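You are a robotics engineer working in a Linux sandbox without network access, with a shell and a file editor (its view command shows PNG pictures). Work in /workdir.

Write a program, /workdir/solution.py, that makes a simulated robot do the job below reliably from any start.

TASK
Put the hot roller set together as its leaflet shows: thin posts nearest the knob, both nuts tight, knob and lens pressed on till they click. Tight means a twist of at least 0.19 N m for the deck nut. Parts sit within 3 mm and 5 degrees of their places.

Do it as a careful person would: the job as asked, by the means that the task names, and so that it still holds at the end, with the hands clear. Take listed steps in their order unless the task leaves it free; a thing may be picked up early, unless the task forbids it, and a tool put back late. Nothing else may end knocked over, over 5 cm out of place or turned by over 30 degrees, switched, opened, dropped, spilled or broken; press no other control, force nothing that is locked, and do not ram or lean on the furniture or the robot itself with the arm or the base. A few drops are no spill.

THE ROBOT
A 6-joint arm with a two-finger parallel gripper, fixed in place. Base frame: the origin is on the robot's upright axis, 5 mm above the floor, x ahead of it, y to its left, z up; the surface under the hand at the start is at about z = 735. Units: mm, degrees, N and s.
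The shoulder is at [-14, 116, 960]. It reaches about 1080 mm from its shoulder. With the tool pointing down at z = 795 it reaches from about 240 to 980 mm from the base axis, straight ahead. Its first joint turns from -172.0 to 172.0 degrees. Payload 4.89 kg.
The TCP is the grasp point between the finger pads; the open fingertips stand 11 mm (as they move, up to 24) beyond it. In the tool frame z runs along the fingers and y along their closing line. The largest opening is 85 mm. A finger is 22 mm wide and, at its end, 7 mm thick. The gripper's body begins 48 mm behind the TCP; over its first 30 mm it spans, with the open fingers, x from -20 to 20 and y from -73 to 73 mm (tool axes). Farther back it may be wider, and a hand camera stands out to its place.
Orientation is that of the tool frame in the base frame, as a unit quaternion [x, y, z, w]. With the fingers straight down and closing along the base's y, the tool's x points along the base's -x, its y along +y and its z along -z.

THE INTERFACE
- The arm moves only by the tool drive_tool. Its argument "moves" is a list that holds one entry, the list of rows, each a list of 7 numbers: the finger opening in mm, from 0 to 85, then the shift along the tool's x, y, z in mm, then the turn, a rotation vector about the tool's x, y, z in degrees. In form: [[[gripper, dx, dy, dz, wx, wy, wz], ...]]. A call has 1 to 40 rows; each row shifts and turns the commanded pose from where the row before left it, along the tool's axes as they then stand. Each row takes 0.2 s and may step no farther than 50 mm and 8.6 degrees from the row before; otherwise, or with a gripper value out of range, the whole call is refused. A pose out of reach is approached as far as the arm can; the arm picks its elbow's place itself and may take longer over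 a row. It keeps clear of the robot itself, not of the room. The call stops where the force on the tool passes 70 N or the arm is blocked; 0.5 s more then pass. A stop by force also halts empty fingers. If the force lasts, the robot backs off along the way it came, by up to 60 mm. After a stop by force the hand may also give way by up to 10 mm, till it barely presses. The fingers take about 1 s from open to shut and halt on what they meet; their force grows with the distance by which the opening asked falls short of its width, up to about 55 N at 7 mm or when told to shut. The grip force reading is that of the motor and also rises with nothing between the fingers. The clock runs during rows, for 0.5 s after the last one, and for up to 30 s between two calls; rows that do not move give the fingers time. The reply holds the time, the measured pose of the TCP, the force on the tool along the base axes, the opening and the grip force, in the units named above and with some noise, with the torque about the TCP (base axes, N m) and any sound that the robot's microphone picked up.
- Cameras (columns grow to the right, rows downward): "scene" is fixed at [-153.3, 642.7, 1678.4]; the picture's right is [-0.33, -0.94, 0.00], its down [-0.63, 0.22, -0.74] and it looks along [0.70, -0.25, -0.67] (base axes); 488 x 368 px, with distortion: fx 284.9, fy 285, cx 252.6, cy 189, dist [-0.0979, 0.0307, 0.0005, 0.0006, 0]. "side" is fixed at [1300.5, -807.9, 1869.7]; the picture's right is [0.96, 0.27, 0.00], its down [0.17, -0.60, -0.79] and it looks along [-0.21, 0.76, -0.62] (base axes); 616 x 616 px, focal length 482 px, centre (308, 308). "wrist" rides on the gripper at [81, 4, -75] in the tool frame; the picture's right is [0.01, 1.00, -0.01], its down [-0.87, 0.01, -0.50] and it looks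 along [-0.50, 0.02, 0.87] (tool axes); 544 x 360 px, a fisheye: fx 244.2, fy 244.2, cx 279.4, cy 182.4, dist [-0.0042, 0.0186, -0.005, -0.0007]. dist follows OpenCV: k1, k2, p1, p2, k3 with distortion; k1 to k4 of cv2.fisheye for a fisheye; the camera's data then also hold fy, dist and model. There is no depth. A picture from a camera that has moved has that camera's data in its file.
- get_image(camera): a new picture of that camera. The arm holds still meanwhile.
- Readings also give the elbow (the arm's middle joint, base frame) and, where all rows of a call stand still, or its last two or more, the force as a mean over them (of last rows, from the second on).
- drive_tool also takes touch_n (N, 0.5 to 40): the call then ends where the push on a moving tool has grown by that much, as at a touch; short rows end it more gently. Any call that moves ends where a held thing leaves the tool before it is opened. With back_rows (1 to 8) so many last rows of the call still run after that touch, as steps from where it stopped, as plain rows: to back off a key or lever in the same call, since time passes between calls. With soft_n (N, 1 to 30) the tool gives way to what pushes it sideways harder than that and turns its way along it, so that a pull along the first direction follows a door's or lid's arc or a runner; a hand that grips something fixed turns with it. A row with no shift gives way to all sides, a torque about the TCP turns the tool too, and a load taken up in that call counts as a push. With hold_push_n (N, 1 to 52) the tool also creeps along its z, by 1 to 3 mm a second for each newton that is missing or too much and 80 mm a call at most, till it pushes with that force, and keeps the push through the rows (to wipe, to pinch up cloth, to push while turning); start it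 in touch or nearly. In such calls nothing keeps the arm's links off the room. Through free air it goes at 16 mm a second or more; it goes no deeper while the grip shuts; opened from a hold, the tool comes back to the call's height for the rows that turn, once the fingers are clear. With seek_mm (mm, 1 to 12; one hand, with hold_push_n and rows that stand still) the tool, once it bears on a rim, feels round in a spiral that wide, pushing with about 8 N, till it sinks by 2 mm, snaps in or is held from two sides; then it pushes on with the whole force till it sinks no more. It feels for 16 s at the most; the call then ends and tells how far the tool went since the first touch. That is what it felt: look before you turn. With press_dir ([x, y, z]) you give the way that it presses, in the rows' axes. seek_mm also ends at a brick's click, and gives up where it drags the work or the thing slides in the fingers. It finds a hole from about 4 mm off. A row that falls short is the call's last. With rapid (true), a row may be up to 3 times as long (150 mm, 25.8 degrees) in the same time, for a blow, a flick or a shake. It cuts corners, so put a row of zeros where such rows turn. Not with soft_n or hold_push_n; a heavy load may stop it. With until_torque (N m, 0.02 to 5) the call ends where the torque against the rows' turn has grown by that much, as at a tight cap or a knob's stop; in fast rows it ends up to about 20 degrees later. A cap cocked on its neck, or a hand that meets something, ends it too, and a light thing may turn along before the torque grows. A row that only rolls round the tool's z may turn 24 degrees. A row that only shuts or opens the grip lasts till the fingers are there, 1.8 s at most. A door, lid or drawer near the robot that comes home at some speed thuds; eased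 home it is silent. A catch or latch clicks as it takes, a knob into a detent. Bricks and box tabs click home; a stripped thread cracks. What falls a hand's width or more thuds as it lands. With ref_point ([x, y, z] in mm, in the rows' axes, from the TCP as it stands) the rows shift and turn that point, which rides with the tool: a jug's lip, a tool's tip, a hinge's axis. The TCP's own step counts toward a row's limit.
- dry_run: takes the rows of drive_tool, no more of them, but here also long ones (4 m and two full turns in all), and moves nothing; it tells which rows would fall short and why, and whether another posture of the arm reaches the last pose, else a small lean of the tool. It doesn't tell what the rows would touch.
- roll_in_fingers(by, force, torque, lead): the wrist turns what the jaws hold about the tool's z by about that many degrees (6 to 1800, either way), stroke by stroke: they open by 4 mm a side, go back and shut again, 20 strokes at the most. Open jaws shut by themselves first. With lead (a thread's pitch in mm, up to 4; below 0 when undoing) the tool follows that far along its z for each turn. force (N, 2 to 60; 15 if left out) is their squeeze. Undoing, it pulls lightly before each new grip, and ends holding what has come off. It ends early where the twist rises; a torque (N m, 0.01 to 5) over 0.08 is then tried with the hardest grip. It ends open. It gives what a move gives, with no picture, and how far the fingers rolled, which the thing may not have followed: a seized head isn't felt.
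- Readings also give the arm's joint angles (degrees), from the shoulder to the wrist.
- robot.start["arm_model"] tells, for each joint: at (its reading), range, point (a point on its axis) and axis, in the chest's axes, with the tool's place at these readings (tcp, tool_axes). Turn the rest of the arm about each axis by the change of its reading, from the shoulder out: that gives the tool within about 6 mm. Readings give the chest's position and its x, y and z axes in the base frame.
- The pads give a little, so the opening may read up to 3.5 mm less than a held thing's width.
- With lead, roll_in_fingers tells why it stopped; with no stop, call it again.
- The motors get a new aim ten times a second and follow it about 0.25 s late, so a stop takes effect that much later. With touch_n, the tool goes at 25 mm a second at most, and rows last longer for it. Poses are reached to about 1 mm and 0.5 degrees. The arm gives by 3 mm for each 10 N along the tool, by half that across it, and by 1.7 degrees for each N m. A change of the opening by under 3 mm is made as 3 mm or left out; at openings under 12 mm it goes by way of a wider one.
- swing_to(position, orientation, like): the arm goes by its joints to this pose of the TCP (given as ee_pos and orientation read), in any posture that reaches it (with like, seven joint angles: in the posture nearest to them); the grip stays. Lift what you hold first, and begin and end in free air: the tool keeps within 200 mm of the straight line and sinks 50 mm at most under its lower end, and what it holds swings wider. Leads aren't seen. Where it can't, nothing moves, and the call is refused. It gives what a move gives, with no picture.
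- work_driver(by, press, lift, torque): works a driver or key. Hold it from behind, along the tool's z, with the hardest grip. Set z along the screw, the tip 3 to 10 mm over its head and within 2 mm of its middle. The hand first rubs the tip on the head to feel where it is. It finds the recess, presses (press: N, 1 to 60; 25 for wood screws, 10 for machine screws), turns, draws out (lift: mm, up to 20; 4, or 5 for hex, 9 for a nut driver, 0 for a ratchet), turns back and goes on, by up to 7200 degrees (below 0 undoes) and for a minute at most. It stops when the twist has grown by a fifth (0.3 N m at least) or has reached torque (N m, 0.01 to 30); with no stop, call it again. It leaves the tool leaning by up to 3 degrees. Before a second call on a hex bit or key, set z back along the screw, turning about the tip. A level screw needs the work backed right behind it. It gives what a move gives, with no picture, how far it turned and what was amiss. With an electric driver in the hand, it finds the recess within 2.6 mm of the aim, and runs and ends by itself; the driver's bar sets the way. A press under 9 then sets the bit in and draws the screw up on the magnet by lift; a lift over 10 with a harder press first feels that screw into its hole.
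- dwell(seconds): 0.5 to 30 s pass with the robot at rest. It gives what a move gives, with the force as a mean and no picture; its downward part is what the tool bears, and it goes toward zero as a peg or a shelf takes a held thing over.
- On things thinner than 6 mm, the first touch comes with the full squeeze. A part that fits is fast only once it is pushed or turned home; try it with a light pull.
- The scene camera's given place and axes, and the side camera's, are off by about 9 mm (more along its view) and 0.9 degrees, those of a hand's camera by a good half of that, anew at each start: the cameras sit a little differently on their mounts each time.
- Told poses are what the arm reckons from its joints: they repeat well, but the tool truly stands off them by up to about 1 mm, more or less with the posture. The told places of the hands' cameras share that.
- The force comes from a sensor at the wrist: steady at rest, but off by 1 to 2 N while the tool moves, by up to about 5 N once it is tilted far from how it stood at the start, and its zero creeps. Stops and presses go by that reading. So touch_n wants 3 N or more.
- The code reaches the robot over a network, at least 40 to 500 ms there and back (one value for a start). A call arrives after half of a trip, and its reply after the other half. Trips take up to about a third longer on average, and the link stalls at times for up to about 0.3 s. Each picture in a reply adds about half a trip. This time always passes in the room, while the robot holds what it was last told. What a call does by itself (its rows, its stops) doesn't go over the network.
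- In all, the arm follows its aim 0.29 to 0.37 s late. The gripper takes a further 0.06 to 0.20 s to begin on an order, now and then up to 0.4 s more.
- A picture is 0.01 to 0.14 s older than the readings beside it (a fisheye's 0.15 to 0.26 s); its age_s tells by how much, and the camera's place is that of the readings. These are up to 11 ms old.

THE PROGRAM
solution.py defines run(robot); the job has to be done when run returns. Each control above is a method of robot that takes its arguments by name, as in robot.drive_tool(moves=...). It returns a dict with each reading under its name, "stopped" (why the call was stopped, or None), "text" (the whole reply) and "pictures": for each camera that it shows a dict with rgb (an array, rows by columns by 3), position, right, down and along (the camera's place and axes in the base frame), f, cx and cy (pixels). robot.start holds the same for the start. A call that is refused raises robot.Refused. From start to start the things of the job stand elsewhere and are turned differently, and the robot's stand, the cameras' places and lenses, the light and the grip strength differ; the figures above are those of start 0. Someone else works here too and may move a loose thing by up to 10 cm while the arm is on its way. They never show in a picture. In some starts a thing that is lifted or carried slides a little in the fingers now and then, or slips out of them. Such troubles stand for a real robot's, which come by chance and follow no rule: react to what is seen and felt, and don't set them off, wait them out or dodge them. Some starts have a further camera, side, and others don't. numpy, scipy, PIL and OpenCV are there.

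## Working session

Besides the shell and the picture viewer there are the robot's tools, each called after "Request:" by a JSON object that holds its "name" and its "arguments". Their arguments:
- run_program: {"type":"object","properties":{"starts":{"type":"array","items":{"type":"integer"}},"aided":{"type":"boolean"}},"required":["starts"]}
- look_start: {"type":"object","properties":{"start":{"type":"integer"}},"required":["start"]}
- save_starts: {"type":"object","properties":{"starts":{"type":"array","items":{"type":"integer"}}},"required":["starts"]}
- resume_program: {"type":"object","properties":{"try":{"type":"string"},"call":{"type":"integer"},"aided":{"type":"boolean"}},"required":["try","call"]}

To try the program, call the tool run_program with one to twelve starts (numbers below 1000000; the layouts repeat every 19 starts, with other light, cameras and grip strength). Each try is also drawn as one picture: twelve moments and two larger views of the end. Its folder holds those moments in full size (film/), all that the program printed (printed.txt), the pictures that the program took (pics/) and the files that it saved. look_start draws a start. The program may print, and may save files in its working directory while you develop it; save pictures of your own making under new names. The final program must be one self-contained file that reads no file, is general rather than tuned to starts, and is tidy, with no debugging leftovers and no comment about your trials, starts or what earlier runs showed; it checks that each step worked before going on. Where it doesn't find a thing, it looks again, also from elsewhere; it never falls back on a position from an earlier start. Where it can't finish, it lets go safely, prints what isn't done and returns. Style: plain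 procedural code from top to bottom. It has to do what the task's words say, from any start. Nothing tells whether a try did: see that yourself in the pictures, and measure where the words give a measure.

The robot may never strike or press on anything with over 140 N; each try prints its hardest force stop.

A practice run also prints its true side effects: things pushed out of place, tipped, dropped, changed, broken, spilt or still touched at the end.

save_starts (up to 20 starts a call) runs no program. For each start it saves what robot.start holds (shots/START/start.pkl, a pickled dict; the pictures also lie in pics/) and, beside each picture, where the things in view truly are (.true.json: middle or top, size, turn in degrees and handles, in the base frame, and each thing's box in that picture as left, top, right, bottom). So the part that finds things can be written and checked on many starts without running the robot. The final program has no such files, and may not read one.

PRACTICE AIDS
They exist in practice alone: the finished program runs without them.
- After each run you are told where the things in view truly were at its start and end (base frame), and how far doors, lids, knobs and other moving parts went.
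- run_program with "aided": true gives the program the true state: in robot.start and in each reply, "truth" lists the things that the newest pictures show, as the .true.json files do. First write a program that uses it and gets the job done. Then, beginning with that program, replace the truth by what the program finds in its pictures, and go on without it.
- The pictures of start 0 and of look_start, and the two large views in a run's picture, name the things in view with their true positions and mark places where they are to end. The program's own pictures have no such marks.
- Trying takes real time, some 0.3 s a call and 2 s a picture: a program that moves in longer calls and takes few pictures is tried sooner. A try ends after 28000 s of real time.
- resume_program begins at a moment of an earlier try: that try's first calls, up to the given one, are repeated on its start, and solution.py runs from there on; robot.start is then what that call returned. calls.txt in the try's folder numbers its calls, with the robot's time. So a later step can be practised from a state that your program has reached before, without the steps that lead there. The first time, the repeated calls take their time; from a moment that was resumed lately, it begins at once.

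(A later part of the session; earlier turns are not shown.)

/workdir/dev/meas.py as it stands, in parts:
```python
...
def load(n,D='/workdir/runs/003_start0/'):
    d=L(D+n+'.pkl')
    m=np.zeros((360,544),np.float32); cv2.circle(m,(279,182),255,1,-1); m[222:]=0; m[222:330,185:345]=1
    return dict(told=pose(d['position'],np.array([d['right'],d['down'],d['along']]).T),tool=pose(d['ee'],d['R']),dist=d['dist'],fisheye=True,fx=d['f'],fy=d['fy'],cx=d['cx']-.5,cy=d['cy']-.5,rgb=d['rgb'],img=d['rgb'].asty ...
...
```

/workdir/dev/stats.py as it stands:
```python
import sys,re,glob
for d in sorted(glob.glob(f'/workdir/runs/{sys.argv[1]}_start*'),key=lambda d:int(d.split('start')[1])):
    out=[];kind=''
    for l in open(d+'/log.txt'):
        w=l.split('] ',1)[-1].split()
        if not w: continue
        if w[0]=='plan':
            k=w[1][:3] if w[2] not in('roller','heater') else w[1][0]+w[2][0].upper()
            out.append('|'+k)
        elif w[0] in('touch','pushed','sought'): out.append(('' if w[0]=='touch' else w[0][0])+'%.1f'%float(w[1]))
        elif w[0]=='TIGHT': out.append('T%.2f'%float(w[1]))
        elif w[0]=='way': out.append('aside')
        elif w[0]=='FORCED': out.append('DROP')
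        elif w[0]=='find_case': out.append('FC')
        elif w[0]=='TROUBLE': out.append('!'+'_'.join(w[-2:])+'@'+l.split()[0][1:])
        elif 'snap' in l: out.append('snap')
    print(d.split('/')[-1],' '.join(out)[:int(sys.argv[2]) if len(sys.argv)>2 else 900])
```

Request:
{"name": "run_program", "arguments": {"starts": [38,39,40,41,42,43,44,45,46,47,48,49]}}

```text
start 38: the program ran to its end; ended at 1198 s after 512 calls; force stops 0; side effects: none; picture: runs/015_start38/film.png
truly, at the start (base frame, mm): roller case middle [646.0, 257.0, 759.0], turned -45.0 degrees; thin post heater middle [398.0, 243.0, 766.0], turned 74.0 degrees; small hot roller middle [622.0, -54.0, 763.0], turned 115.0 degrees; small hot roller middle [809.0, -113.0, 763.0], turned 76.0 degrees; small hot roller middle [631.0, 46.0, 763.0], turned 60.0 degrees; medium post heater middle [468.0, 447.0, 766.0], turned 83.0 degrees; medium hot roller middle [469.0, 45.0, 763.0], turned 85.0 degrees; medium hot roller middle [715.0, -14.0, 763.0], turned 11.0 degrees; medium hot roller middle [739.0, 28.0, 763.0], turned -63.0 degrees; thick post heater middle [210.0, 350.0, 766.0], turned 114.0 degrees; large hot roller middle [773.0, 376.0, 763.0], turned -165.0 degrees; large hot roller middle [882.0, 24.0, 763.0], turned 118.0 degrees; large hot roller middle [757.0, -49.0, 763.0], turned -156.0 degrees; roller deck middle [1063.0, 167.0, 745.0], turned -47.0 degrees; roller lid middle [511.0, 658.0, 779.0], turned -42.0 degrees; deck nut middle [556.0, 384.0, 742.0], turned 26.0 degrees
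truly, at the end (base frame, mm): roller case middle [649.0, 258.0, 759.0], turned -46.0 degrees; thin post heater middle [626.0, 236.0, 779.0], turned 134.0 degrees; small hot roller middle [627.0, 236.0, 794.0], turned 144.0 degrees; small hot roller middle [663.0, 199.0, 794.0], turned 90.0 degrees; small hot roller middle [590.0, 274.0, 794.0], turned 89.0 degrees; medium post heater middle [665.0, 273.0, 779.0], turned 134.0 degrees; medium hot roller middle [702.0, 235.0, 794.0], turned 98.0 degrees; medium hot roller middle [664.0, 273.0, 794.0], turned 25.0 degrees; medium hot roller middle [629.0, 310.0, 794.0], turned -79.0 degrees; thick post heater middle [702.0, 310.0, 779.0], turned 134.0 degrees; large hot roller middle [666.0, 347.0, 794.0], turned -166.0 degrees; large hot roller middle [702.0, 310.0, 794.0], turned 132.0 degrees; large hot roller middle [739.0, 272.0, 794.0], turned -141.0 degrees; roller deck middle [664.0, 272.0, 773.0], turned -46.0 degrees; roller lid middle [664.0, 273.0, 811.0], turned -46.0 degrees; deck nut middle [594.0, 346.0, 773.0], turned -48.0 degrees
The hot roller set is put together.

start 39: the program ran to its end; ended at 1112 s after 504 calls; force stops 0; side effects: none; picture: runs/015_start39/film.png
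truly, at the start (base frame, mm): roller case middle [697.0, 399.0, 769.0], turned -50.0 degrees; thin post heater middle [436.0, 562.0, 776.0], turned 134.0 degrees; small hot roller middle [460.0, 335.0, 773.0], turned 139.0 degrees; small hot roller middle [854.0, 123.0, 773.0], turned 159.0 degrees; small hot roller middle [755.0, 12.0, 773.0], turned 105.0 degrees; medium post heater middle [411.0, 466.0, 776.0], turned -70.0 degrees; medium hot roller middle [776.0, 137.0, 773.0], turned -176.0 degrees; medium hot roller middle [666.0, -22.0, 773.0], turned -114.0 degrees; medium hot roller middle [786.0, 181.0, 773.0], turned 15.0 degrees; thick post heater middle [363.0, 395.0, 776.0], turned 110.0 degrees; large hot roller middle [1006.0, 30.0, 773.0], turned -12.0 degrees; large hot roller middle [666.0, 178.0, 773.0], turned 62.0 degrees; large hot roller middle [589.0, 113.0, 773.0], turned -67.0 degrees; roller deck middle [981.0, 221.0, 754.0], turned -48.0 degrees; roller lid middle [495.0, 716.0, 791.0], turned -107.0 degrees; deck nut middle [272.0, 517.0, 750.0], turned 104.0 degrees
truly, at the end (base frame, mm): roller case middle [695.0, 401.0, 769.0], turned -50.0 degrees; thin post heater middle [670.0, 379.0, 791.0], turned 130.0 degrees; small hot roller middle [632.0, 422.0, 807.0], turned 134.0 degrees; small hot roller middle [670.0, 379.0, 807.0], turned 169.0 degrees; small hot roller middle [707.0, 335.0, 807.0], turned 131.0 degrees; medium post heater middle [714.0, 416.0, 791.0], turned -50.0 degrees; medium hot roller middle [714.0, 416.0, 807.0], turned 179.0 degrees; medium hot roller middle [751.0, 372.0, 807.0], turned -104.0 degrees; medium hot roller middle [677.0, 460.0, 807.0], turned -20.0 degrees; thick post heater middle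 [758.0, 453.0, 791.0], turned 130.0 degrees; large hot roller middle [795.0, 409.0, 807.0], turned -48.0 degrees; large hot roller middle [721.0, 497.0, 807.0], turned 86.0 degrees; large hot roller middle [757.0, 453.0, 807.0], turned -73.0 degrees; roller deck middle [714.0, 415.0, 784.0], turned -50.0 degrees; roller lid middle [714.0, 416.0, 825.0], turned -140.0 degrees; deck nut middle [784.0, 331.0, 784.0], turned -134.0 degrees
Looking again: the deck is not where it was.
The hot roller set is put together.

start 40: the program ran to its end; ended at 1028 s after 478 calls; force stops 0; side effects: none; picture: runs/015_start40/film.png
truly, at the start (base frame, mm): roller case middle [424.0, 442.0, 758.0], turned -122.0 degrees; thin post heater middle [217.0, 529.0, 765.0], turned -47.0 degrees; small hot roller middle [711.0, 13.0, 762.0], turned -55.0 degrees; small hot roller middle [590.0, 563.0, 762.0], turned -80.0 degrees; small hot roller middle [531.0, 191.0, 762.0], turned 113.0 degrees; medium post heater middle [212.0, 610.0, 765.0], turned -48.0 degrees; medium hot roller middle [368.0, 274.0, 762.0], turned 147.0 degrees; medium hot roller middle [694.0, 479.0, 762.0], turned 174.0 degrees; medium hot roller middle [632.0, 172.0, 762.0], turned 150.0 degrees; thick post heater middle [273.0, 633.0, 765.0], turned -31.0 degrees; large hot roller middle [780.0, 125.0, 762.0], turned -40.0 degrees; large hot roller middle [589.0, 297.0, 762.0], turned -59.0 degrees; large hot roller middle [515.0, 48.0, 762.0], turned -23.0 degrees; roller deck middle [763.0, 301.0, 744.0], turned 50.0 degrees; roller lid middle [344.0, 813.0, 779.0], turned -25.0 degrees; deck nut middle [112.0, 649.0, 741.0], turned 20.0 degrees
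truly, at the end (base frame, mm): roller case middle [423.0, 442.0, 758.0], turned -123.0 degrees; thin post heater middle [395.0, 459.0, 779.0], turned -122.0 degrees; small hot roller middle [366.0, 413.0, 794.0], turned -13.0 degrees; small hot roller middle [424.0, 505.0, 794.0], turned -82.0 degrees; small hot roller middle [396.0, 459.0, 794.0], turned 140.0 degrees; medium post heater middle [442.0, 430.0, 779.0], turned -122.0 degrees; medium hot roller middle [442.0, 430.0, 794.0], turned 130.0 degrees; medium hot roller middle [470.0, 476.0, 794.0], turned 156.0 degrees; medium hot roller middle [412.0, 385.0, 794.0], turned 162.0 degrees; thick post heater middle [487.0, 401.0, 779.0], turned -123.0 degrees; large hot roller middle [458.0, 356.0, 794.0], turned -13.0 degrees; large hot roller middle [516.0, 446.0, 794.0], turned -47.0 degrees; large hot roller middle [487.0, 401.0, 794.0], turned 19.0 degrees; roller deck middle [440.0, 430.0, 772.0], turned -123.0 degrees; roller lid middle [441.0, 430.0, 811.0], turned -33.0 degrees; deck nut middle [385.0, 342.0, 773.0], turned 136.0 degrees
The hot roller set is put together.

start 41: the program ran to its end; ended at 1030 s after 445 calls; force stops 0; side effects: none; picture: runs/015_start41/film.png
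truly, at the start (base frame, mm): roller case middle [494.0, 524.0, 768.0], turned -41.0 degrees; thin post heater middle [169.0, 599.0, 775.0], turned 47.0 degrees; small hot roller middle [310.0, 275.0, 772.0], turned -142.0 degrees; small hot roller middle [682.0, 565.0, 772.0], turned 3.0 degrees; small hot roller middle [472.0, 304.0, 772.0], turned 2.0 degrees; medium post heater middle [262.0, 686.0, 775.0], turned -40.0 degrees; medium hot roller middle [558.0, 293.0, 772.0], turned -152.0 degrees; medium hot roller middle [565.0, 159.0, 772.0], turned 143.0 degrees; medium hot roller middle [708.0, 409.0, 772.0], turned 139.0 degrees; thick post heater middle [292.0, 437.0, 775.0], turned -13.0 degrees; large hot roller middle [613.0, 392.0, 772.0], turned -54.0 degrees; large hot roller middle [653.0, 77.0, 772.0], turned 153.0 degrees; large hot roller middle [764.0, 153.0, 772.0], turned 21.0 degrees; roller deck middle [854.0, 322.0, 753.0], turned 45.0 degrees; roller lid middle [346.0, 836.0, 789.0], turned -45.0 degrees; deck nut middle [196.0, 774.0, 750.0], turned 179.0 degrees
truly, at the end (base frame, mm): roller case middle [493.0, 524.0, 768.0], turned -42.0 degrees; thin post heater middle [471.0, 500.0, 789.0], turned -42.0 degrees; small hot roller middle [512.0, 462.0, 805.0], turned -154.0 degrees; small hot roller middle [471.0, 500.0, 805.0], turned -8.0 degrees; small hot roller middle [429.0, 536.0, 805.0], turned 35.0 degrees; medium post heater middle [508.0, 541.0, 789.0], turned -42.0 degrees; medium hot roller middle [508.0, 541.0, 805.0], turned -164.0 degrees; medium hot roller middle [549.0, 504.0, 805.0], turned 146.0 degrees; medium hot roller middle [467.0, 579.0, 805.0], turned 173.0 degrees; thick post heater middle [545.0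, 583.0, 789.0], turned -42.0 degrees; large hot roller middle [504.0, 620.0, 805.0], turned -5.0 degrees; large hot roller middle [585.0, 546.0, 805.0], turned 156.0 degrees; large hot roller middle [545.0, 582.0, 805.0], turned 24.0 degrees; roller deck middle [507.0, 541.0, 782.0], turned -42.0 degrees; roller lid middle [507.0, 542.0, 822.0], turned -42.0 degrees; deck nut middle [588.0, 469.0, 783.0], turned 41.0 degrees
The hot roller set is put together.

start 42: the program ran to its end; ended at 994 s after 462 calls; force stops 0; side effects: none; picture: runs/015_start42/film.png
truly, at the start (base frame, mm): roller case middle [783.0, 3.0, 770.0], turned -94.0 degrees; thin post heater middle [696.0, 266.0, 777.0], turned -85.0 degrees; small hot roller middle [717.0, -202.0, 774.0], turned 167.0 degrees; small hot roller middle [585.0, -404.0, 774.0], turned -156.0 degrees; small hot roller middle [640.0, -465.0, 774.0], turned -34.0 degrees; medium post heater middle [761.0, 245.0, 777.0], turned -107.0 degrees; medium hot roller middle [581.0, 123.0, 774.0], turned 66.0 degrees; medium hot roller middle [461.0, -174.0, 774.0], turned 99.0 degrees; medium hot roller middle [663.0, -379.0, 774.0], turned 92.0 degrees; thick post heater middle [515.0, 118.0, 777.0], turned 91.0 degrees; large hot roller middle [773.0, -178.0, 774.0], turned -58.0 degrees; large hot roller middle [558.0, -463.0, 774.0], turned -2.0 degrees; large hot roller middle [595.0, -225.0, 774.0], turned -165.0 degrees; roller deck middle [862.0, -403.0, 756.0], turned -43.0 degrees; roller lid middle [905.0, 316.0, 791.0], turned -95.0 degrees; deck nut middle [452.0, 226.0, 753.0], turned -177.0 degrees
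truly, at the end (base frame, mm): roller case middle [782.0, 3.0, 770.0], turned -94.0 degrees; thin post heater middle [750.0, 5.0, 791.0], turned -94.0 degrees; small hot roller middle [754.0, 60.0, 807.0], turned -168.0 degrees; small hot roller middle [750.0, 6.0, 807.0], turned -145.0 degrees; small hot roller middle [746.0, -49.0, 807.0], turned -23.0 degrees; medium post heater middle [805.0, 1.0, 791.0], turned -95.0 degrees; medium hot roller middle [810.0, 56.0, 807.0], turned 63.0 degrees; medium hot roller middle [805.0, 1.0, 807.0], turned 95.0 degrees; medium hot roller middle [801.0, -53.0, 807.0], turned 88.0 degrees; thick post heater middle [859.0, -3.0, 791.0], turned 86.0 degrees; large hot roller middle [864.0, 51.0, 807.0], turned -62.0 degrees; large hot roller middle [855.0, -57.0, 807.0], turned 9.0 degrees; large hot roller middle [859.0, -3.0, 807.0], turned 176.0 degrees; roller deck middle [804.0, 1.0, 784.0], turned -95.0 degrees; roller lid middle [805.0, 1.0, 824.0], turned -94.0 degrees; deck nut middle [797.0, -103.0, 785.0], turned -127.0 degrees
The hot roller set is put together.

start 43: the program ran to its end; ended at 972 s after 455 calls; force stops 0; side effects: none; picture: runs/015_start43/film.png
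truly, at the start (base frame, mm): roller case middle [525.0, 445.0, 770.0], turned -40.0 degrees; thin post heater middle [375.0, 636.0, 777.0], turned -49.0 degrees; small hot roller middle [749.0, 406.0, 774.0], turned -78.0 degrees; small hot roller middle [720.0, 213.0, 774.0], turned 96.0 degrees; small hot roller middle [526.0, 90.0, 774.0], turned -4.0 degrees; medium post heater middle [379.0, 735.0, 777.0], turned 149.0 degrees; medium hot roller middle [708.0, 313.0, 774.0], turned -43.0 degrees; medium hot roller middle [646.0, 284.0, 774.0], turned 18.0 degrees; medium hot roller middle [688.0, 62.0, 774.0], turned 107.0 degrees; thick post heater middle [322.0, 548.0, 777.0], turned 145.0 degrees; large hot roller middle [840.0, 106.0, 774.0], turned 98.0 degrees; large hot roller middle [593.0, 188.0, 774.0], turned -75.0 degrees; large hot roller middle [390.0, 330.0, 774.0], turned 131.0 degrees; roller deck middle [951.0, 365.0, 757.0], turned 43.0 degrees; roller lid middle [450.0, 833.0, 790.0], turned -116.0 degrees; deck nut middle [254.0, 389.0, 754.0], turned -157.0 degrees
truly, at the end (base frame, mm): roller case middle [524.0, 444.0, 770.0], turned -40.0 degrees; thin post heater middle [504.0, 421.0, 790.0], turned -40.0 degrees; small hot roller middle [465.0, 454.0, 804.0], turned -59.0 degrees; small hot roller middle [504.0, 421.0, 804.0], turned 115.0 degrees; small hot roller middle [543.0, 387.0, 804.0], turned 15.0 degrees; medium post heater middle [537.0, 460.0, 790.0], turned 139.0 degrees; medium hot roller middle [536.0, 460.0, 804.0], turned -53.0 degrees; medium hot roller middle [499.0, 493.0, 804.0], turned 38.0 degrees; medium hot roller middle [576.0, 427.0, 804.0], turned 111.0 degrees; thick post heater middle [570.0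, 498.0, 790.0], turned 140.0 degrees; large hot roller middle [609.0, 465.0, 804.0], turned 117.0 degrees; large hot roller middle [570.0, 498.0, 804.0], turned -71.0 degrees; large hot roller middle [531.0, 531.0, 804.0], turned 121.0 degrees; roller deck middle [536.0, 459.0, 783.0], turned -41.0 degrees; roller lid middle [538.0, 459.0, 820.0], turned -131.0 degrees; deck nut middle [463.0, 523.0, 784.0], turned -95.0 degrees
The hot roller set is put together.

start 44: the program ran to its end; ended at 1068 s after 510 calls; force stops 0; side effects: none; picture: runs/015_start44/film.png
truly, at the start (base frame, mm): roller case middle [599.0, 472.0, 758.0], turned -56.0 degrees; thin post heater middle [396.0, 675.0, 765.0], turned 125.0 degrees; small hot roller middle [476.0, 163.0, 762.0], turned 13.0 degrees; small hot roller middle [440.0, 379.0, 762.0], turned -79.0 degrees; small hot roller middle [410.0, 324.0, 762.0], turned 31.0 degrees; medium post heater middle [322.0, 366.0, 765.0], turned 53.0 degrees; medium hot roller middle [715.0, 324.0, 762.0], turned -164.0 degrees; medium hot roller middle [639.0, 222.0, 762.0], turned -142.0 degrees; medium hot roller middle [834.0, 387.0, 762.0], turned -10.0 degrees; thick post heater middle [299.0, 640.0, 765.0], turned 160.0 degrees; large hot roller middle [738.0, 133.0, 762.0], turned 17.0 degrees; large hot roller middle [591.0, 131.0, 762.0], turned -137.0 degrees; large hot roller middle [531.0, 261.0, 762.0], turned 7.0 degrees; roller deck middle [914.0, 244.0, 744.0], turned 44.0 degrees; roller lid middle [448.0, 815.0, 779.0], turned -32.0 degrees; deck nut middle [304.0, 446.0, 740.0], turned 146.0 degrees
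truly, at the end (base frame, mm): roller case middle [631.0, 495.0, 758.0], turned -80.0 degrees; thin post heater middle [599.0, 490.0, 779.0], turned 100.0 degrees; small hot roller middle [608.0, 436.0, 795.0], turned 53.0 degrees; small hot roller middle [588.0, 544.0, 795.0], turned -70.0 degrees; small hot roller middle [599.0, 490.0, 795.0], turned 41.0 degrees; medium post heater middle [653.0, 499.0, 779.0], turned 99.0 degrees; medium hot roller middle [644.0, 553.0, 795.0], turned -139.0 degrees; medium hot roller middle [662.0, 445.0, 795.0], turned -103.0 degrees; medium hot roller middle [653.0, 500.0, 795.0], turned 30.0 degrees; thick post heater middle [707.0, 509.0, 779.0], turned 100.0 degrees; large hot roller middle [706.0, 509.0, 795.0], turned 71.0 degrees; large hot roller middle [716.0, 455.0, 795.0], turned -82.0 degrees; large hot roller middle [697.0, 562.0, 795.0], turned 31.0 degrees; roller deck middle [651.0, 500.0, 772.0], turned -80.0 degrees; roller lid middle [652.0, 499.0, 812.0], turned -80.0 degrees; deck nut middle [634.0, 603.0, 773.0], turned -40.0 degrees
The hot roller set is put together.

start 45: the program ran to its end; ended at 1330 s after 589 calls; force stops 0; side effects: none; picture: runs/015_start45/film.png
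truly, at the start (base frame, mm): roller case middle [526.0, 390.0, 761.0], turned -64.0 degrees; thin post heater middle [173.0, 404.0, 768.0], turned -54.0 degrees; small hot roller middle [605.0, 179.0, 765.0], turned -20.0 degrees; small hot roller middle [635.0, 62.0, 765.0], turned -11.0 degrees; small hot roller middle [452.0, 171.0, 765.0], turned 63.0 degrees; medium post heater middle [427.0, 623.0, 768.0], turned -139.0 degrees; medium hot roller middle [509.0, 125.0, 765.0], turned 129.0 degrees; medium hot roller middle [413.0, 128.0, 765.0], turned 159.0 degrees; medium hot roller middle [686.0, 87.0, 765.0], turned -174.0 degrees; thick post heater middle [320.0, 537.0, 768.0], turned -34.0 degrees; large hot roller middle [629.0, -20.0, 765.0], turned -27.0 degrees; large hot roller middle [323.0, 347.0, 765.0], turned 35.0 degrees; large hot roller middle [667.0, 206.0, 765.0], turned 165.0 degrees; roller deck middle [862.0, 234.0, 747.0], turned 39.0 degrees; roller lid middle [453.0, 827.0, 783.0], turned 51.0 degrees; deck nut middle [113.0, 512.0, 743.0], turned 175.0 degrees
truly, at the end (base frame, mm): roller case middle [534.0, 394.0, 761.0], turned -95.0 degrees; thin post heater middle [501.0, 396.0, 783.0], turned -95.0 degrees; small hot roller middle [502.0, 397.0, 798.0], turned 6.0 degrees; small hot roller middle [496.0, 341.0, 798.0], turned 14.0 degrees; small hot roller middle [506.0, 452.0, 798.0], turned 88.0 degrees; medium post heater middle [557.0, 392.0, 783.0], turned 85.0 degrees; medium hot roller middle [562.0, 448.0, 798.0], turned 155.0 degrees; medium hot roller middle [557.0, 392.0, 798.0], turned -161.0 degrees; medium hot roller middle [552.0, 337.0, 798.0], turned -133.0 degrees; thick post heater middle [612.0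, 387.0, 783.0], turned -95.0 degrees; large hot roller middle [608.0, 332.0, 798.0], turned 29.0 degrees; large hot roller middle [612.0, 387.0, 798.0], turned 46.0 degrees; large hot roller middle [618.0, 443.0, 798.0], turned -170.0 degrees; roller deck middle [557.0, 392.0, 775.0], turned -95.0 degrees; roller lid middle [556.0, 392.0, 816.0], turned -5.0 degrees; deck nut middle [548.0, 285.0, 776.0], turned 165.0 degrees
Looking again: the medium heater did not go into its place.
The hot roller set is put together.

start 46: the program ran to its end; ended at 1062 s after 478 calls; force stops 0; side effects: none; picture: runs/015_start46/film.png
truly, at the start (base frame, mm): roller case middle [447.0, 472.0, 761.0], turned -45.0 degrees; thin post heater middle [205.0, 569.0, 768.0], turned -78.0 degrees; small hot roller middle [661.0, 180.0, 765.0], turned 80.0 degrees; small hot roller middle [554.0, 256.0, 765.0], turned -5.0 degrees; small hot roller middle [638.0, 278.0, 765.0], turned -22.0 degrees; medium post heater middle [288.0, 657.0, 768.0], turned 132.0 degrees; medium hot roller middle [292.0, 191.0, 765.0], turned 177.0 degrees; medium hot roller middle [238.0, 405.0, 765.0], turned -92.0 degrees; medium hot roller middle [309.0, 314.0, 765.0], turned -177.0 degrees; thick post heater middle [-1.0, 450.0, 768.0], turned -20.0 degrees; large hot roller middle [569.0, 65.0, 765.0], turned 80.0 degrees; large hot roller middle [516.0, 305.0, 765.0], turned 89.0 degrees; large hot roller middle [401.0, 262.0, 765.0], turned 167.0 degrees; roller deck middle [793.0, 415.0, 748.0], turned -149.0 degrees; roller lid middle [288.0, 872.0, 781.0], turned -37.0 degrees; deck nut middle [33.0, 671.0, 745.0], turned -145.0 degrees
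truly, at the end (base frame, mm): roller case middle [445.0, 473.0, 761.0], turned -46.0 degrees; thin post heater middle [423.0, 452.0, 781.0], turned -46.0 degrees; small hot roller middle [459.0, 416.0, 795.0], turned 93.0 degrees; small hot roller middle [388.0, 489.0, 795.0], turned 25.0 degrees; small hot roller middle [423.0, 452.0, 795.0], turned -23.0 degrees; medium post heater middle [461.0, 488.0, 781.0], turned 134.0 degrees; medium hot roller middle [497.0, 452.0, 795.0], turned -108.0 degrees; medium hot roller middle [425.0, 525.0, 795.0], turned -92.0 degrees; medium hot roller middle [460.0, 488.0, 795.0], turned -116.0 degrees; thick post heater middle [496.0, 523.0, 781.0], turned -46.0 degrees; large hot roller middle [532.0, 486.0, 795.0], turned 95.0 degrees; large hot roller middle [461.0, 559.0, 795.0], turned 148.0 degrees; large hot roller middle [496.0, 523.0, 795.0], turned -119.0 degrees; roller deck middle [460.0, 488.0, 774.0], turned -46.0 degrees; roller lid middle [460.0, 487.0, 811.0], turned -46.0 degrees; deck nut middle [528.0, 417.0, 775.0], turned 68.0 degrees
The hot roller set is put together.

start 47: the program ran to its end; ended at 1188 s after 580 calls; force stops 0; side effects: none; picture: runs/015_start47/film.png
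truly, at the start (base frame, mm): roller case middle [758.0, -246.0, 766.0], turned 173.0 degrees; thin post heater middle [600.0, 37.0, 773.0], turned -169.0 degrees; small hot roller middle [616.0, -399.0, 770.0], turned -13.0 degrees; small hot roller middle [570.0, -701.0, 770.0], turned 153.0 degrees; small hot roller middle [636.0, -468.0, 770.0], turned 94.0 degrees; medium post heater middle [756.0, 2.0, 773.0], turned 85.0 degrees; medium hot roller middle [519.0, -430.0, 770.0], turned 23.0 degrees; medium hot roller middle [653.0, -636.0, 770.0], turned 96.0 degrees; medium hot roller middle [578.0, -654.0, 770.0], turned -35.0 degrees; thick post heater middle [691.0, -17.0, 773.0], turned -103.0 degrees; large hot roller middle [448.0, -322.0, 770.0], turned -32.0 degrees; large hot roller middle [463.0, -264.0, 770.0], turned 57.0 degrees; large hot roller middle [444.0, -479.0, 770.0], turned -167.0 degrees; roller deck middle [820.0, -662.0, 753.0], turned -98.0 degrees; roller lid middle [969.0, 19.0, 786.0], turned -75.0 degrees; deck nut middle [807.0, 92.0, 750.0], turned -135.0 degrees
truly, at the end (base frame, mm): roller case middle [756.0, -246.0, 766.0], turned 173.0 degrees; thin post heater middle [760.0, -215.0, 786.0], turned 173.0 degrees; small hot roller middle [811.0, -221.0, 800.0], turned -20.0 degrees; small hot roller middle [709.0, -209.0, 800.0], turned 162.0 degrees; small hot roller middle [760.0, -216.0, 800.0], turned 86.0 degrees; medium post heater middle [754.0, -266.0, 786.0], turned -7.0 degrees; medium hot roller middle [804.0, -272.0, 800.0], turned 31.0 degrees; medium hot roller middle [755.0, -267.0, 800.0], turned 105.0 degrees; medium hot roller middle [704.0, -260.0, 800.0], turned -94.0 degrees; thick post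 heater middle [748.0, -317.0, 786.0], turned 173.0 degrees; large hot roller middle [748.0, -316.0, 800.0], turned -9.0 degrees; large hot roller middle [798.0, -323.0, 800.0], turned 80.0 degrees; large hot roller middle [698.0, -311.0, 800.0], turned 160.0 degrees; roller deck middle [754.0, -265.0, 779.0], turned 173.0 degrees; roller lid middle [754.0, -266.0, 816.0], turned -97.0 degrees; deck nut middle [657.0, -254.0, 780.0], turned -166.0 degrees
Looking again: the large roller slipped.
Looking again: the medium roller slipped.
Looking again: the lid slipped.
The hot roller set is put together.

start 48: the program ran to its end; ended at 1166 s after 494 calls; force stops 0; side effects: none; picture: runs/015_start48/film.png
truly, at the start (base frame, mm): roller case middle [678.0, 491.0, 758.0], turned -62.0 degrees; thin post heater middle [439.0, 596.0, 764.0], turned 126.0 degrees; small hot roller middle [558.0, 248.0, 761.0], turned 57.0 degrees; small hot roller middle [537.0, 400.0, 761.0], turned -141.0 degrees; small hot roller middle [790.0, 60.0, 761.0], turned -32.0 degrees; medium post heater middle [563.0, 695.0, 764.0], turned -33.0 degrees; medium hot roller middle [792.0, 356.0, 761.0], turned -1.0 degrees; medium hot roller middle [505.0, 305.0, 761.0], turned -111.0 degrees; medium hot roller middle [739.0, 252.0, 761.0], turned 129.0 degrees; thick post heater middle [471.0, 652.0, 764.0], turned 116.0 degrees; large hot roller middle [728.0, 204.0, 761.0], turned -143.0 degrees; large hot roller middle [861.0, 252.0, 761.0], turned 121.0 degrees; large hot roller middle [820.0, 131.0, 761.0], turned 105.0 degrees; roller deck middle [1002.0, 286.0, 744.0], turned -44.0 degrees; roller lid middle [639.0, 855.0, 778.0], turned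 17.0 degrees; deck nut middle [395.0, 740.0, 741.0], turned 92.0 degrees
truly, at the end (base frame, mm): roller case middle [677.0, 490.0, 758.0], turned -62.0 degrees; thin post heater middle [649.0, 476.0, 778.0], turned 118.0 degrees; small hot roller middle [649.0, 475.0, 792.0], turned 40.0 degrees; small hot roller middle [625.0, 521.0, 792.0], turned -143.0 degrees; small hot roller middle [674.0, 430.0, 792.0], turned -34.0 degrees; medium post heater middle [695.0, 501.0, 778.0], turned -62.0 degrees; medium hot roller middle [671.0, 546.0, 792.0], turned 13.0 degrees; medium hot roller middle [720.0, 455.0, 792.0], turned -53.0 degrees; medium hot roller middle [694.0, 501.0, 792.0], turned -172.0 degrees; thick post heater middle [740.0, 525.0, 778.0], turned 118.0 degrees; large hot roller middle [741.0, 525.0, 792.0], turned 154.0 degrees; large hot roller middle [715.0, 570.0, 792.0], turned 163.0 degrees; large hot roller middle [764.0, 479.0, 792.0], turned 179.0 degrees; roller deck middle [695.0, 500.0, 771.0], turned -62.0 degrees; roller lid middle [695.0, 500.0, 808.0], turned 28.0 degrees; deck nut middle [742.0, 412.0, 771.0], turned 105.0 degrees
The hot roller set is put together.

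start 49: the program ran to its end; ended at 1163 s after 484 calls; force stops 0; side effects: none; picture: runs/015_start49/film.png
truly, at the start (base frame, mm): roller case middle [439.0, 472.0, 769.0], turned -54.0 degrees; thin post heater middle [132.0, 754.0, 775.0], turned -146.0 degrees; small hot roller middle [567.0, 321.0, 772.0], turned -110.0 degrees; small hot roller middle [239.0, 297.0, 772.0], turned 68.0 degrees; small hot roller middle [369.0, 203.0, 772.0], turned 105.0 degrees; medium post heater middle [138.0, 637.0, 775.0], turned 32.0 degrees; medium hot roller middle [453.0, 257.0, 772.0], turned -92.0 degrees; medium hot roller middle [615.0, 524.0, 772.0], turned -60.0 degrees; medium hot roller middle [225.0, 438.0, 772.0], turned -20.0 degrees; thick post heater middle [189.0, 411.0, 775.0], turned 130.0 degrees; large hot roller middle [654.0, 492.0, 772.0], turned -142.0 degrees; large hot roller middle [455.0, 115.0, 772.0], turned -118.0 degrees; large hot roller middle [647.0, 182.0, 772.0], turned 176.0 degrees; roller deck middle [758.0, 277.0, 756.0], turned -62.0 degrees; roller lid middle [362.0, 839.0, 788.0], turned -83.0 degrees; deck nut middle [470.0, 661.0, 752.0], turned 108.0 degrees
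truly, at the end (base frame, mm): roller case middle [439.0, 472.0, 769.0], turned -54.0 degrees; thin post heater middle [414.0, 454.0, 788.0], turned 125.0 degrees; small hot roller middle [415.0, 454.0, 802.0], turned -59.0 degrees; small hot roller middle [386.0, 495.0, 802.0], turned 89.0 degrees; small hot roller middle [443.0, 413.0, 802.0], turned 96.0 degrees; medium post heater middle [456.0, 483.0, 788.0], turned -54.0 degrees; medium hot roller middle [456.0, 483.0, 802.0], turned -25.0 degrees; medium hot roller middle [426.0, 524.0, 802.0], turned -55.0 degrees; medium hot roller middle [485.0, 442.0, 802.0], turned -89.0 degrees; thick post heater middle [496.0, 513.0, 788.0], turned 125.0 degrees; large hot roller middle [467.0, 553.0, 802.0], turned -76.0 degrees; large hot roller middle [525.0, 472.0, 802.0], turned -143.0 degrees; large hot roller middle [497.0, 513.0, 802.0], turned -103.0 degrees; roller deck middle [455.0, 483.0, 782.0], turned -55.0 degrees; roller lid middle [455.0, 483.0, 818.0], turned -144.0 degrees; deck nut middle [399.0, 562.0, 782.0], turned -87.0 degrees
The hot roller set is put together.
```

```bash
cd /workdir && python3 dev/stats.py 015 420; for s in 44 45; do echo == $s; grep -v '   >' runs/015_start$s/log.txt | grep -n -E 'calibrated|case|TROUBLE|plan .*heater|held .*heater' | cut -c1-210 | head -24; done
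```

```text
015_start38 |tH 0.6 |mH 0.1 |tH 0.3 |dec aside |dec -0.0 |nut 9.9 p9.8 s2.4 T0.41 FC |nut 2.8 T0.38 FC |lR -0.1 |lR -0.2 |lR -0.1 |mR 0.3 |mR 0.0 |mR 0.2 |sR 0.1 |sR 0.2 |sR -0.1 |len -0.4 snap |kno -0.3 snap |lid -0.0
015_start39 |tH 0.6 |mH 0.3 |tH 0.1 |dec aside |dec !it_was@88 |dec 3.1 p-0.0 |nut 11.3 p9.6 0.4 T0.36 |nut 8.8 p8.6 s-2.2 T0.34 |lR 0.2 |lR 0.2 |lR -0.1 |mR -0.1 |mR 0.0 |mR -0.0 |sR -0.6 |sR -0.5 |sR -0.2 |len -0.7 snap |kno 5.8 p5.8 s-0.3 snap |lid -0.4
015_start40 |tH 0.4 |mH 0.4 |tH 0.1 |dec 0.1 |nut 0.5 T0.34 |nut 10.1 p2.8 0.9 T0.42 FC |lR -0.1 |lR 0.1 |lR 0.4 |mR 0.2 |mR 0.1 |mR 0.3 |sR -0.3 |sR 0.4 |sR -0.2 |len 4.3 p4.4 s-0.6 snap |kno 5.7 p2.8 2.3 p0.1 snap |lid 0.1
015_start41 |tH -0.1 |mH 0.1 |tH 0.1 |dec -0.2 |nut 0.2 T0.37 |nut 0.1 T0.35 |lR -0.6 |lR 0.2 |lR 0.3 |mR 0.0 |mR 0.2 |mR -0.3 |sR -0.1 |sR -0.1 |sR 0.2 |len snap -1.5 |kno 6.1 p6.1 s-0.1 snap |lid -0.4
015_start42 |tH 0.4 |mH 0.3 |tH -0.0 |dec 0.1 |nut 0.6 T0.37 |nut 0.2 T0.34 |lR -0.1 |lR -0.5 |lR -0.2 |mR -0.0 |mR -0.2 |mR -0.1 |sR 0.1 |sR -0.3 |sR 0.1 |len 4.1 p-0.5 snap |kno -1.0 snap |lid 0.1
015_start43 |tH 0.1 |mH 0.3 |tH -0.1 |dec -0.3 |nut 9.2 p0.4 T0.43 |nut 8.9 p0.2 T0.38 |lR -0.8 |lR -0.1 |lR -0.1 |mR 0.0 |mR -0.4 |mR -1.2 |sR -0.5 |sR -0.4 |sR -0.7 |len 4.0 snap p-1.8 |kno 5.8 p5.4 snap s-1.5 |lid -0.3
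015_start44 |tH 0.1 |mH 0.1 |tH -0.2 |dec -0.1 |nut 2.7 T0.37 FC |nut 2.2 T0.45 FC FC |lR 0.3 |lR -0.2 |lR -0.3 |mR -0.4 |mR 0.2 |mR -0.5 |sR -0.1 |sR -0.2 |sR 0.0 |len -0.3 snap |kno 6.4 p6.4 snap s-1.6 |lid 0.0
015_start45 |tH 0.2 |mH 24.4 p24.3 s23.9 FC FC 28.9 p28.9 s23.5 FC FC 29.5 p29.5 s28.9 !its_place@94 FC FC |mH 0.0 |tH -0.1 |dec -0.2 |nut 11.2 p8.0 0.9 T0.38 FC |nut 10.8 p5.4 0.8 T0.37 FC |lR 0.2 |lR 0.2 |lR 0.1 |mR 0.3 |mR 0.2 |mR -0.1 |sR -0.2 |sR 0.1 |sR 0.1 |len 0.3 FC snap |kno 5.3 p-0.2 snap |lid 0.1
015_start46 |tH 0.0 |mH -0.1 |tH -0.0 |dec 1.9 p0.0 |nut 9.7 p0.2 T0.35 |nut -0.4 T0.37 |lR 0.2 |lR -0.3 |lR 0.2 |mR -0.6 |mR -0.8 |mR -0.4 |sR -0.1 |sR 0.1 |sR -0.2 |len 0.0 snap |kno -0.6 snap |lid -0.1
015_start47 |tH 0.3 |mH 0.0 |tH 4.1 p-0.2 |dec aside |dec -0.0 |nut 1.7 T0.44 |nut -0.4 T0.36 |lR 0.1 |lR -0.5 |lR !roller_slipped@303 |lR aside |lR 0.3 |mR -0.4 |mR 0.1 |mR !roller_slipped@392 |mR aside |mR -0.1 |sR -0.0 |sR -0.2 |sR -0.5 |len -0.5 snap |kno 5.3 p3.9 -0.0 snap |lid !lid_slipped@553 |lid 0.0
015_start48 |tH 0.4 |mH 0.2 |tH 0.3 |dec aside |dec 0.3 |nut 1.8 T0.34 |nut 1.3 T0.35 |lR -0.3 |lR -0.4 |lR -0.1 |mR 0.1 |mR -0.5 |mR 0.1 |sR 0.0 |sR 0.0 |sR 0.1 |len snap -1.4 |kno 5.9 p5.8 s0.1 snap |lid aside |lid -0.1
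015_start49 |tH 0.1 |mH 0.2 |tH -0.0 |dec 0.6 |nut 1.0 T0.36 |nut 9.6 p4.7 0.7 T0.37 |lR 0.1 |lR -0.2 |lR -0.4 |mR 0.1 |mR -0.1 |mR -0.2 |sR -0.4 |sR 0.4 |sR -0.8 |len snap -0.8 |kno 5.9 p5.8 snap s-0.9 |lid -0.3
== 44
3:[23 43s] calibrated 5 0.843 1.009 733.56 [-2.03 -1.35  0.43  0.36  0.13 -0.02] 
22:[23 43s] plan thin heater 616 5.581 (np.float64(0.0), np.float64(13.0))
25:[30 78s] held thin heater 0.75 [-0.4   0.21 -0.02 -0.01 -0.19  0.13] tilt 0.24  0.75
26:[32 81s] held thin heater 0.75 [-0.05 -0.03  0.04 -0.03  0.06  0.03] tilt 0.16  0.74
27:[34 84s] held thin heater 0.78 [ 0.05 -0.03 -0.06 -0.02 -0.06 -0.  ] tilt 0.42  0.78
30:[40 93s] plan medium heater 655 6.193 (np.float64(0.0), np.float64(12.999999999999998))
33:[47 110s] held medium heater 0.73 [ 0.07  0.52  0.09 -0.05 -0.01 -0.16] tilt 0.19  0.73
34:[49 114s] held medium heater 0.75 [-0.04  0.14  0.08  0.03 -0.08  0.19] tilt 0.36  0.75
35:[51 116s] held medium heater 0.8 [ 0.06 -0.05 -0.15  0.07 -0.12  0.  ] tilt 0.41  0.79
38:[57 125s] plan thick heater 653 5.499 (np.float64(0.0), np.float64(13.0))
41:[64 141s] held thick heater 0.79 [ 0.31  0.49  0.2  -0.06 -0.18 -0.16] tilt 0.23  0.79
42:[66 145s] held thick heater 0.73 [ 0.11  0.06  0.06 -0.   -0.08  0.16] tilt 0.37  0.72
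43:[68 148s] held thick heater 0.73 [-0.    0.07 -0.04  0.06 -0.06  0.04] tilt 0.19  0.72
64:[175 400s] case 1.0 [-0.67 -2.75  0.    0.    0.   -1.8 ] 
65:[183 412s] find_case 0.978 
77:[286 641s] case 0.11 [-0.03  0.08  0.    0.    0.    0.01] 
78:[294 653s] find_case 0.888 
79:[294 653s] find_case 0.338 
== 45
3:[23 47s] calibrated 5 0.845 1.028 736.186 [ 3.88  4.98 -0.89 -0.05  0.08 -0.33] 
22:[23 47s] plan thin heater 654 5.573 (np.float64(0.0), np.float64(13.000000000000002))
25:[30 82s] held thin heater 0.75 [-0.28  0.11  0.36 -0.04 -0.54  0.17] tilt 0.44  0.73
26:[32 86s] held thin heater 0.76 [ 0.04 -0.07  0.09 -0.02  0.04  1.87] tilt 0.18  0.76
27:[34 89s] held thin heater 0.75 [-0.    0.19  0.04  0.08 -0.03  0.27] tilt 0.07  0.75
30:[40 99s] plan medium heater 619 6.261 (np.float64(0.0), np.float64(12.999999999999998))
33:[47 118s] held medium heater 0.3 [-0.5   0.21 -0.01 -0.01 -0.03 -0.05] tilt 0.19  0.3
34:[49 123s] held medium heater 0.31 [ 0.16  0.14  0.02 -0.1   0.09  0.15] tilt 0.31  0.31
35:[51 126s] held medium heater 0.29 [-0.02 -0.25 -0.05  0.08 -0.12 -0.14] tilt 0.2  0.29
39:[60 153s] held medium heater 0.32 [-0.03  0.03 -0.05  0.02 -0.07  0.1 ] tilt 0.33  0.32
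40:[60 153s] case 0.93 [2.48 0.31 0.   0.   0.   0.4 ] 
41:[68 167s] find_case 0.822 
42:[68 167s] find_case 0.276 
46:[78 202s] held medium heater 0.28 [ 0.08  0.24 -0.17 -0.   -0.86 -0.04] tilt 0.5  0.25
47:[78 202s] case 0.49 [-0.2  -0.74  0.    0.    0.    0.11] 
48:[86 216s] find_case 0.811 
49:[86 216s] find_case 0.272 
53:[94 250s] TROUBLE the medium heater did not go into its place
55:[108 277s] case 0.88 [-0.35  4.04  0.    0.    0.    0.89] 
56:[116 291s] find_case 0.873 
57:[116 291s] find_case 0.283 
62:[116 291s] plan medium heater 640 5.824 (np.float64(0.0), np.float64(12.999999999999998))
65:[123 314s] held medium heater 0.74 [-0.08 -0.18  0.01  0.07  0.   -0.04] tilt 0.09  0.74
66:[125 319s] held medium heater 0.74 [-0.01  0.01  0.04  0.06 -0.05  0.04] tilt 0.24  0.74
```

View /workdir/runs/015_start45/film.png

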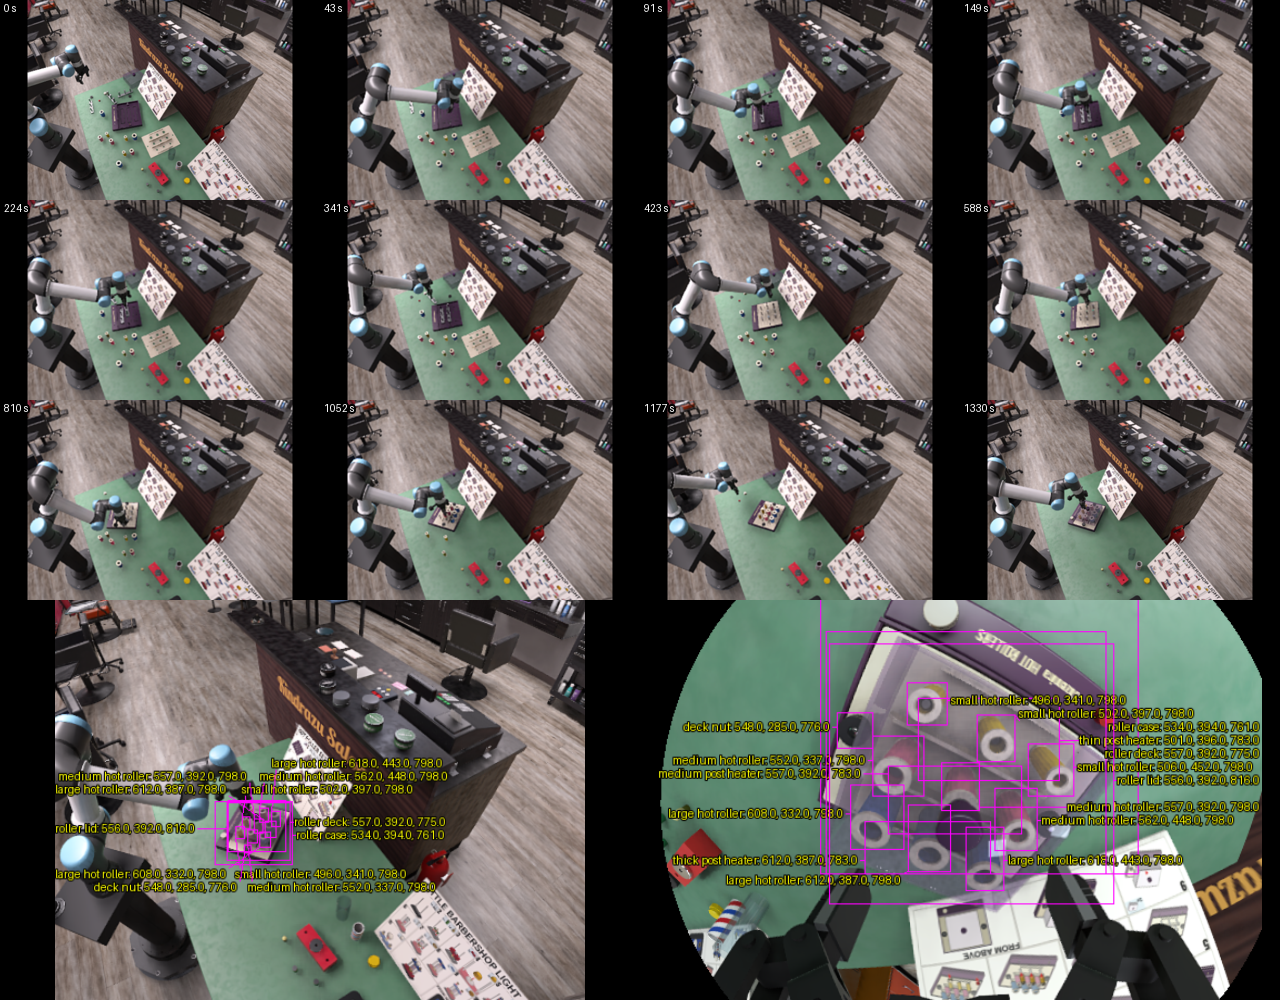

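```bash
cd /workdir && cat > dev/nutcalls.py <<'E'
import sys,pickle,numpy as np
from scipy.spatial.transform import Rotation as R
run=sys.argv[1]; a,b=int(sys.argv[2]),int(sys.argv[3])
for n,name,kw,r,_ in pickle.load(open(f'/workdir/runs/{run}/calls.pkl','rb')):
    if a<=n<=b and name=='drive_tool':
        rows=np.array(kw['moves'][0]); M=R.from_quat(r['orientation']).as_matrix()
        print(n,'grip %.0f'%rows[-1,0],'asked %.0f'%rows[:,6].sum(),'yaw %.1f'%np.degrees(np.arctan2(M[1,0],M[0,0])),'pos',r['ee_pos'],'F',r['contact_force'],'Mz',r['moment'][2],'op',r['opening'],'STOP' if r['stopped'] else '')
E
grep -E 'TIGHT|arc' runs/015_start4[45]/log.txt; python3 dev/nutcalls.py 015_start44 258 284; echo; python3 dev/nutcalls.py 015_start44 162 173
```

```text
runs/015_start44/log.txt:[108 228s] arc 150.0 1.386 7.899
runs/015_start44/log.txt:[171 394s] TIGHT 0.37 -1.476
runs/015_start44/log.txt:[200 450s] arc 140.0 3.146 7.516
runs/015_start44/log.txt:[282 635s] TIGHT 0.45 -2.206
runs/015_start45/log.txt:[187 444s] arc 150.0 1.895 5.426
runs/015_start45/log.txt:[249 603s] TIGHT 0.38 -2.386
runs/015_start45/log.txt:[281 670s] arc 140.0 2.524 4.301
runs/015_start45/log.txt:[346 835s] TIGHT 0.37 -3.477
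258 grip 33 asked 0 yaw -167.6 pos [671.3, 396.3, 795.6] F [0.3, -0.5, -0.3] Mz 0.0 op 33.7 
259 grip 23 asked 140 yaw 81.9 pos [670.8, 395.3, 795.4] F [0.5, 0.5, 0.6] Mz -0.18 op 27.1 STOP
260 grip 0 asked 0 yaw 82.9 pos [670.6, 394.9, 795.5] F [1.3, -0.7, 0.8] Mz -0.04 op 27.1 
261 grip 0 asked 2 yaw 80.5 pos [670.5, 394.7, 795.6] F [-1.5, -1.6, 1.8] Mz 0.09 op 27.1 
262 grip 0 asked 2 yaw 78.2 pos [670.7, 394.7, 795.6] F [-4.1, -1.8, 6.2] Mz 0.19 op 27.1 
263 grip 0 asked 2 yaw 75.6 pos [670.7, 394.4, 795.7] F [-0.2, -0.1, -0.3] Mz -0.13 op 27.1 
264 grip 0 asked 2 yaw 73.1 pos [671.2, 394.8, 795.4] F [-0.8, -2.4, 6.0] Mz 0.24 op 27.1 
265 grip 0 asked 2 yaw 70.4 pos [671.2, 394.6, 795.4] F [2.0, -1.5, 0.6] Mz -0.07 op 27.1 
266 grip 0 asked 2 yaw 67.8 pos [670.9, 394.4, 795.4] F [1.2, -0.6, -0.2] Mz -0.19 op 27.1 
267 grip 0 asked 2 yaw 65.3 pos [671.2, 394.8, 795.4] F [0.6, 0.1, 0.3] Mz -0.12 op 27.1 
268 grip 0 asked 2 yaw 63.2 pos [671.1, 394.7, 795.3] F [2.3, -1.7, 0.3] Mz -0.11 op 27.1 
269 grip 0 asked 2 yaw 60.5 pos [670.9, 395.0, 795.2] F [2.6, -2.4, -0.5] Mz -0.05 op 27.1 
270 grip 0 asked 2 yaw 57.9 pos [670.8, 394.8, 795.2] F [3.3, -2.7, 1.3] Mz -0.15 op 27.1 
271 grip 0 asked 2 yaw 55.5 pos [670.4, 394.9, 795.3] F [-0.2, -0.6, -0.1] Mz -0.18 op 27.1 
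272 grip 0 asked 2 yaw 52.8 pos [670.9, 394.9, 795.1] F [2.9, -1.3, 0.4] Mz -0.28 op 27.1 
273 grip 33 asked -140 yaw -167.4 pos [670.6, 395.1, 795.3] F [0.1, -0.1, 0.5] Mz -0.02 op 33.7 
274 grip 33 asked 0 yaw -167.5 pos [671.3, 396.5, 796.2] F [0.0, 0.2, 0.1] Mz 0.0 op 33.7 
275 grip 23 asked 140 yaw -168.6 pos [672.2, 395.9, 796.4] F [2.3, 0.0, -0.1] Mz -0.37 op 26.7 STOP
276 grip 0 asked 0 yaw -167.9 pos [671.5, 395.6, 796.7] F [1.1, -1.8, 0.4] Mz -0.08 op 26.7 
277 grip 0 asked 2 yaw -169.9 pos [671.3, 395.5, 796.7] F [2.3, -1.6, -0.1] Mz 0.0 op 26.7 
278 grip 0 asked 2 yaw -172.3 pos [671.2, 395.6, 796.6] F [-0.8, -0.3, 4.1] Mz -0.12 op 26.7 
279 grip 0 asked 2 yaw -174.8 pos [671.1, 395.6, 796.6] F [-1.0, -1.9, -0.1] Mz 0.28 op 26.7 
280 grip 0 asked 2 yaw -177.5 pos [670.8, 395.2, 796.3] F [-0.2, -0.6, 0.4] Mz 0.22 op 26.7 
281 grip 0 asked 2 yaw -179.8 pos [671.0, 395.5, 796.2] F [-3.1, 0.0, 3.0] Mz 0.23 op 26.7 
282 grip 0 asked 2 yaw 177.9 pos [671.0, 395.2, 796.2] F [-0.8, -3.6, -0.1] Mz 0.45 op 26.7 
283 grip 36 asked 0 yaw 177.9 pos [671.3, 395.5, 796.2] F [-0.2, -0.2, 0.5] Mz 0.01 op 35.6 
284 grip 36 asked 0 yaw 177.3 pos [671.5, 395.7, 873.9] F [-0.6, -0.1, -0.1] Mz -0.01 op 35.6 

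162 grip 33 asked -150 yaw 18.6 pos [559.6, 572.8, 797.6] F [0.0, 0.3, 0.3] Mz -0.03 op 33.3 
163 grip 33 asked -0 yaw 18.6 pos [558.8, 572.4, 794.4] F [0.5, 0.4, 0.2] Mz 0.0 op 33.3 
164 grip 23 asked 150 yaw -62.5 pos [558.6, 572.6, 794.2] F [0.5, 0.2, 0.4] Mz -0.15 op 27.1 STOP
165 grip 0 asked 0 yaw -61.8 pos [558.4, 572.5, 794.2] F [0.7, -1.2, 0.5] Mz -0.09 op 27.1 
166 grip 0 asked 2 yaw -64.0 pos [558.4, 572.6, 794.2] F [0.5, 0.0, 0.1] Mz 0.05 op 27.1 
167 grip 0 asked 2 yaw -66.3 pos [558.3, 572.6, 794.3] F [-0.9, 1.4, 0.2] Mz 0.18 op 27.1 
168 grip 0 asked 2 yaw -68.9 pos [558.0, 572.8, 794.2] F [-0.9, -0.3, 2.7] Mz 0.24 op 27.1 
169 grip 0 asked 2 yaw -71.3 pos [558.0, 572.8, 794.2] F [-3.1, -2.0, 2.8] Mz -0.03 op 27.1 
170 grip 0 asked 2 yaw -73.7 pos [559.0, 573.4, 794.2] F [0.1, 0.2, 1.7] Mz 0.32 op 27.1 
171 grip 0 asked 2 yaw -76.0 pos [558.9, 573.3, 794.2] F [1.3, 1.8, 0.6] Mz 0.37 op 27.1 
172 grip 36 asked 0 yaw -76.6 pos [558.8, 573.3, 794.3] F [0.5, -0.7, 0.2] Mz -0.02 op 35.6 
173 grip 36 asked 0 yaw -76.6 pos [558.6, 572.4, 873.7] F [0.8, -0.1, -0.6] Mz -0.01 op 35.6 
```

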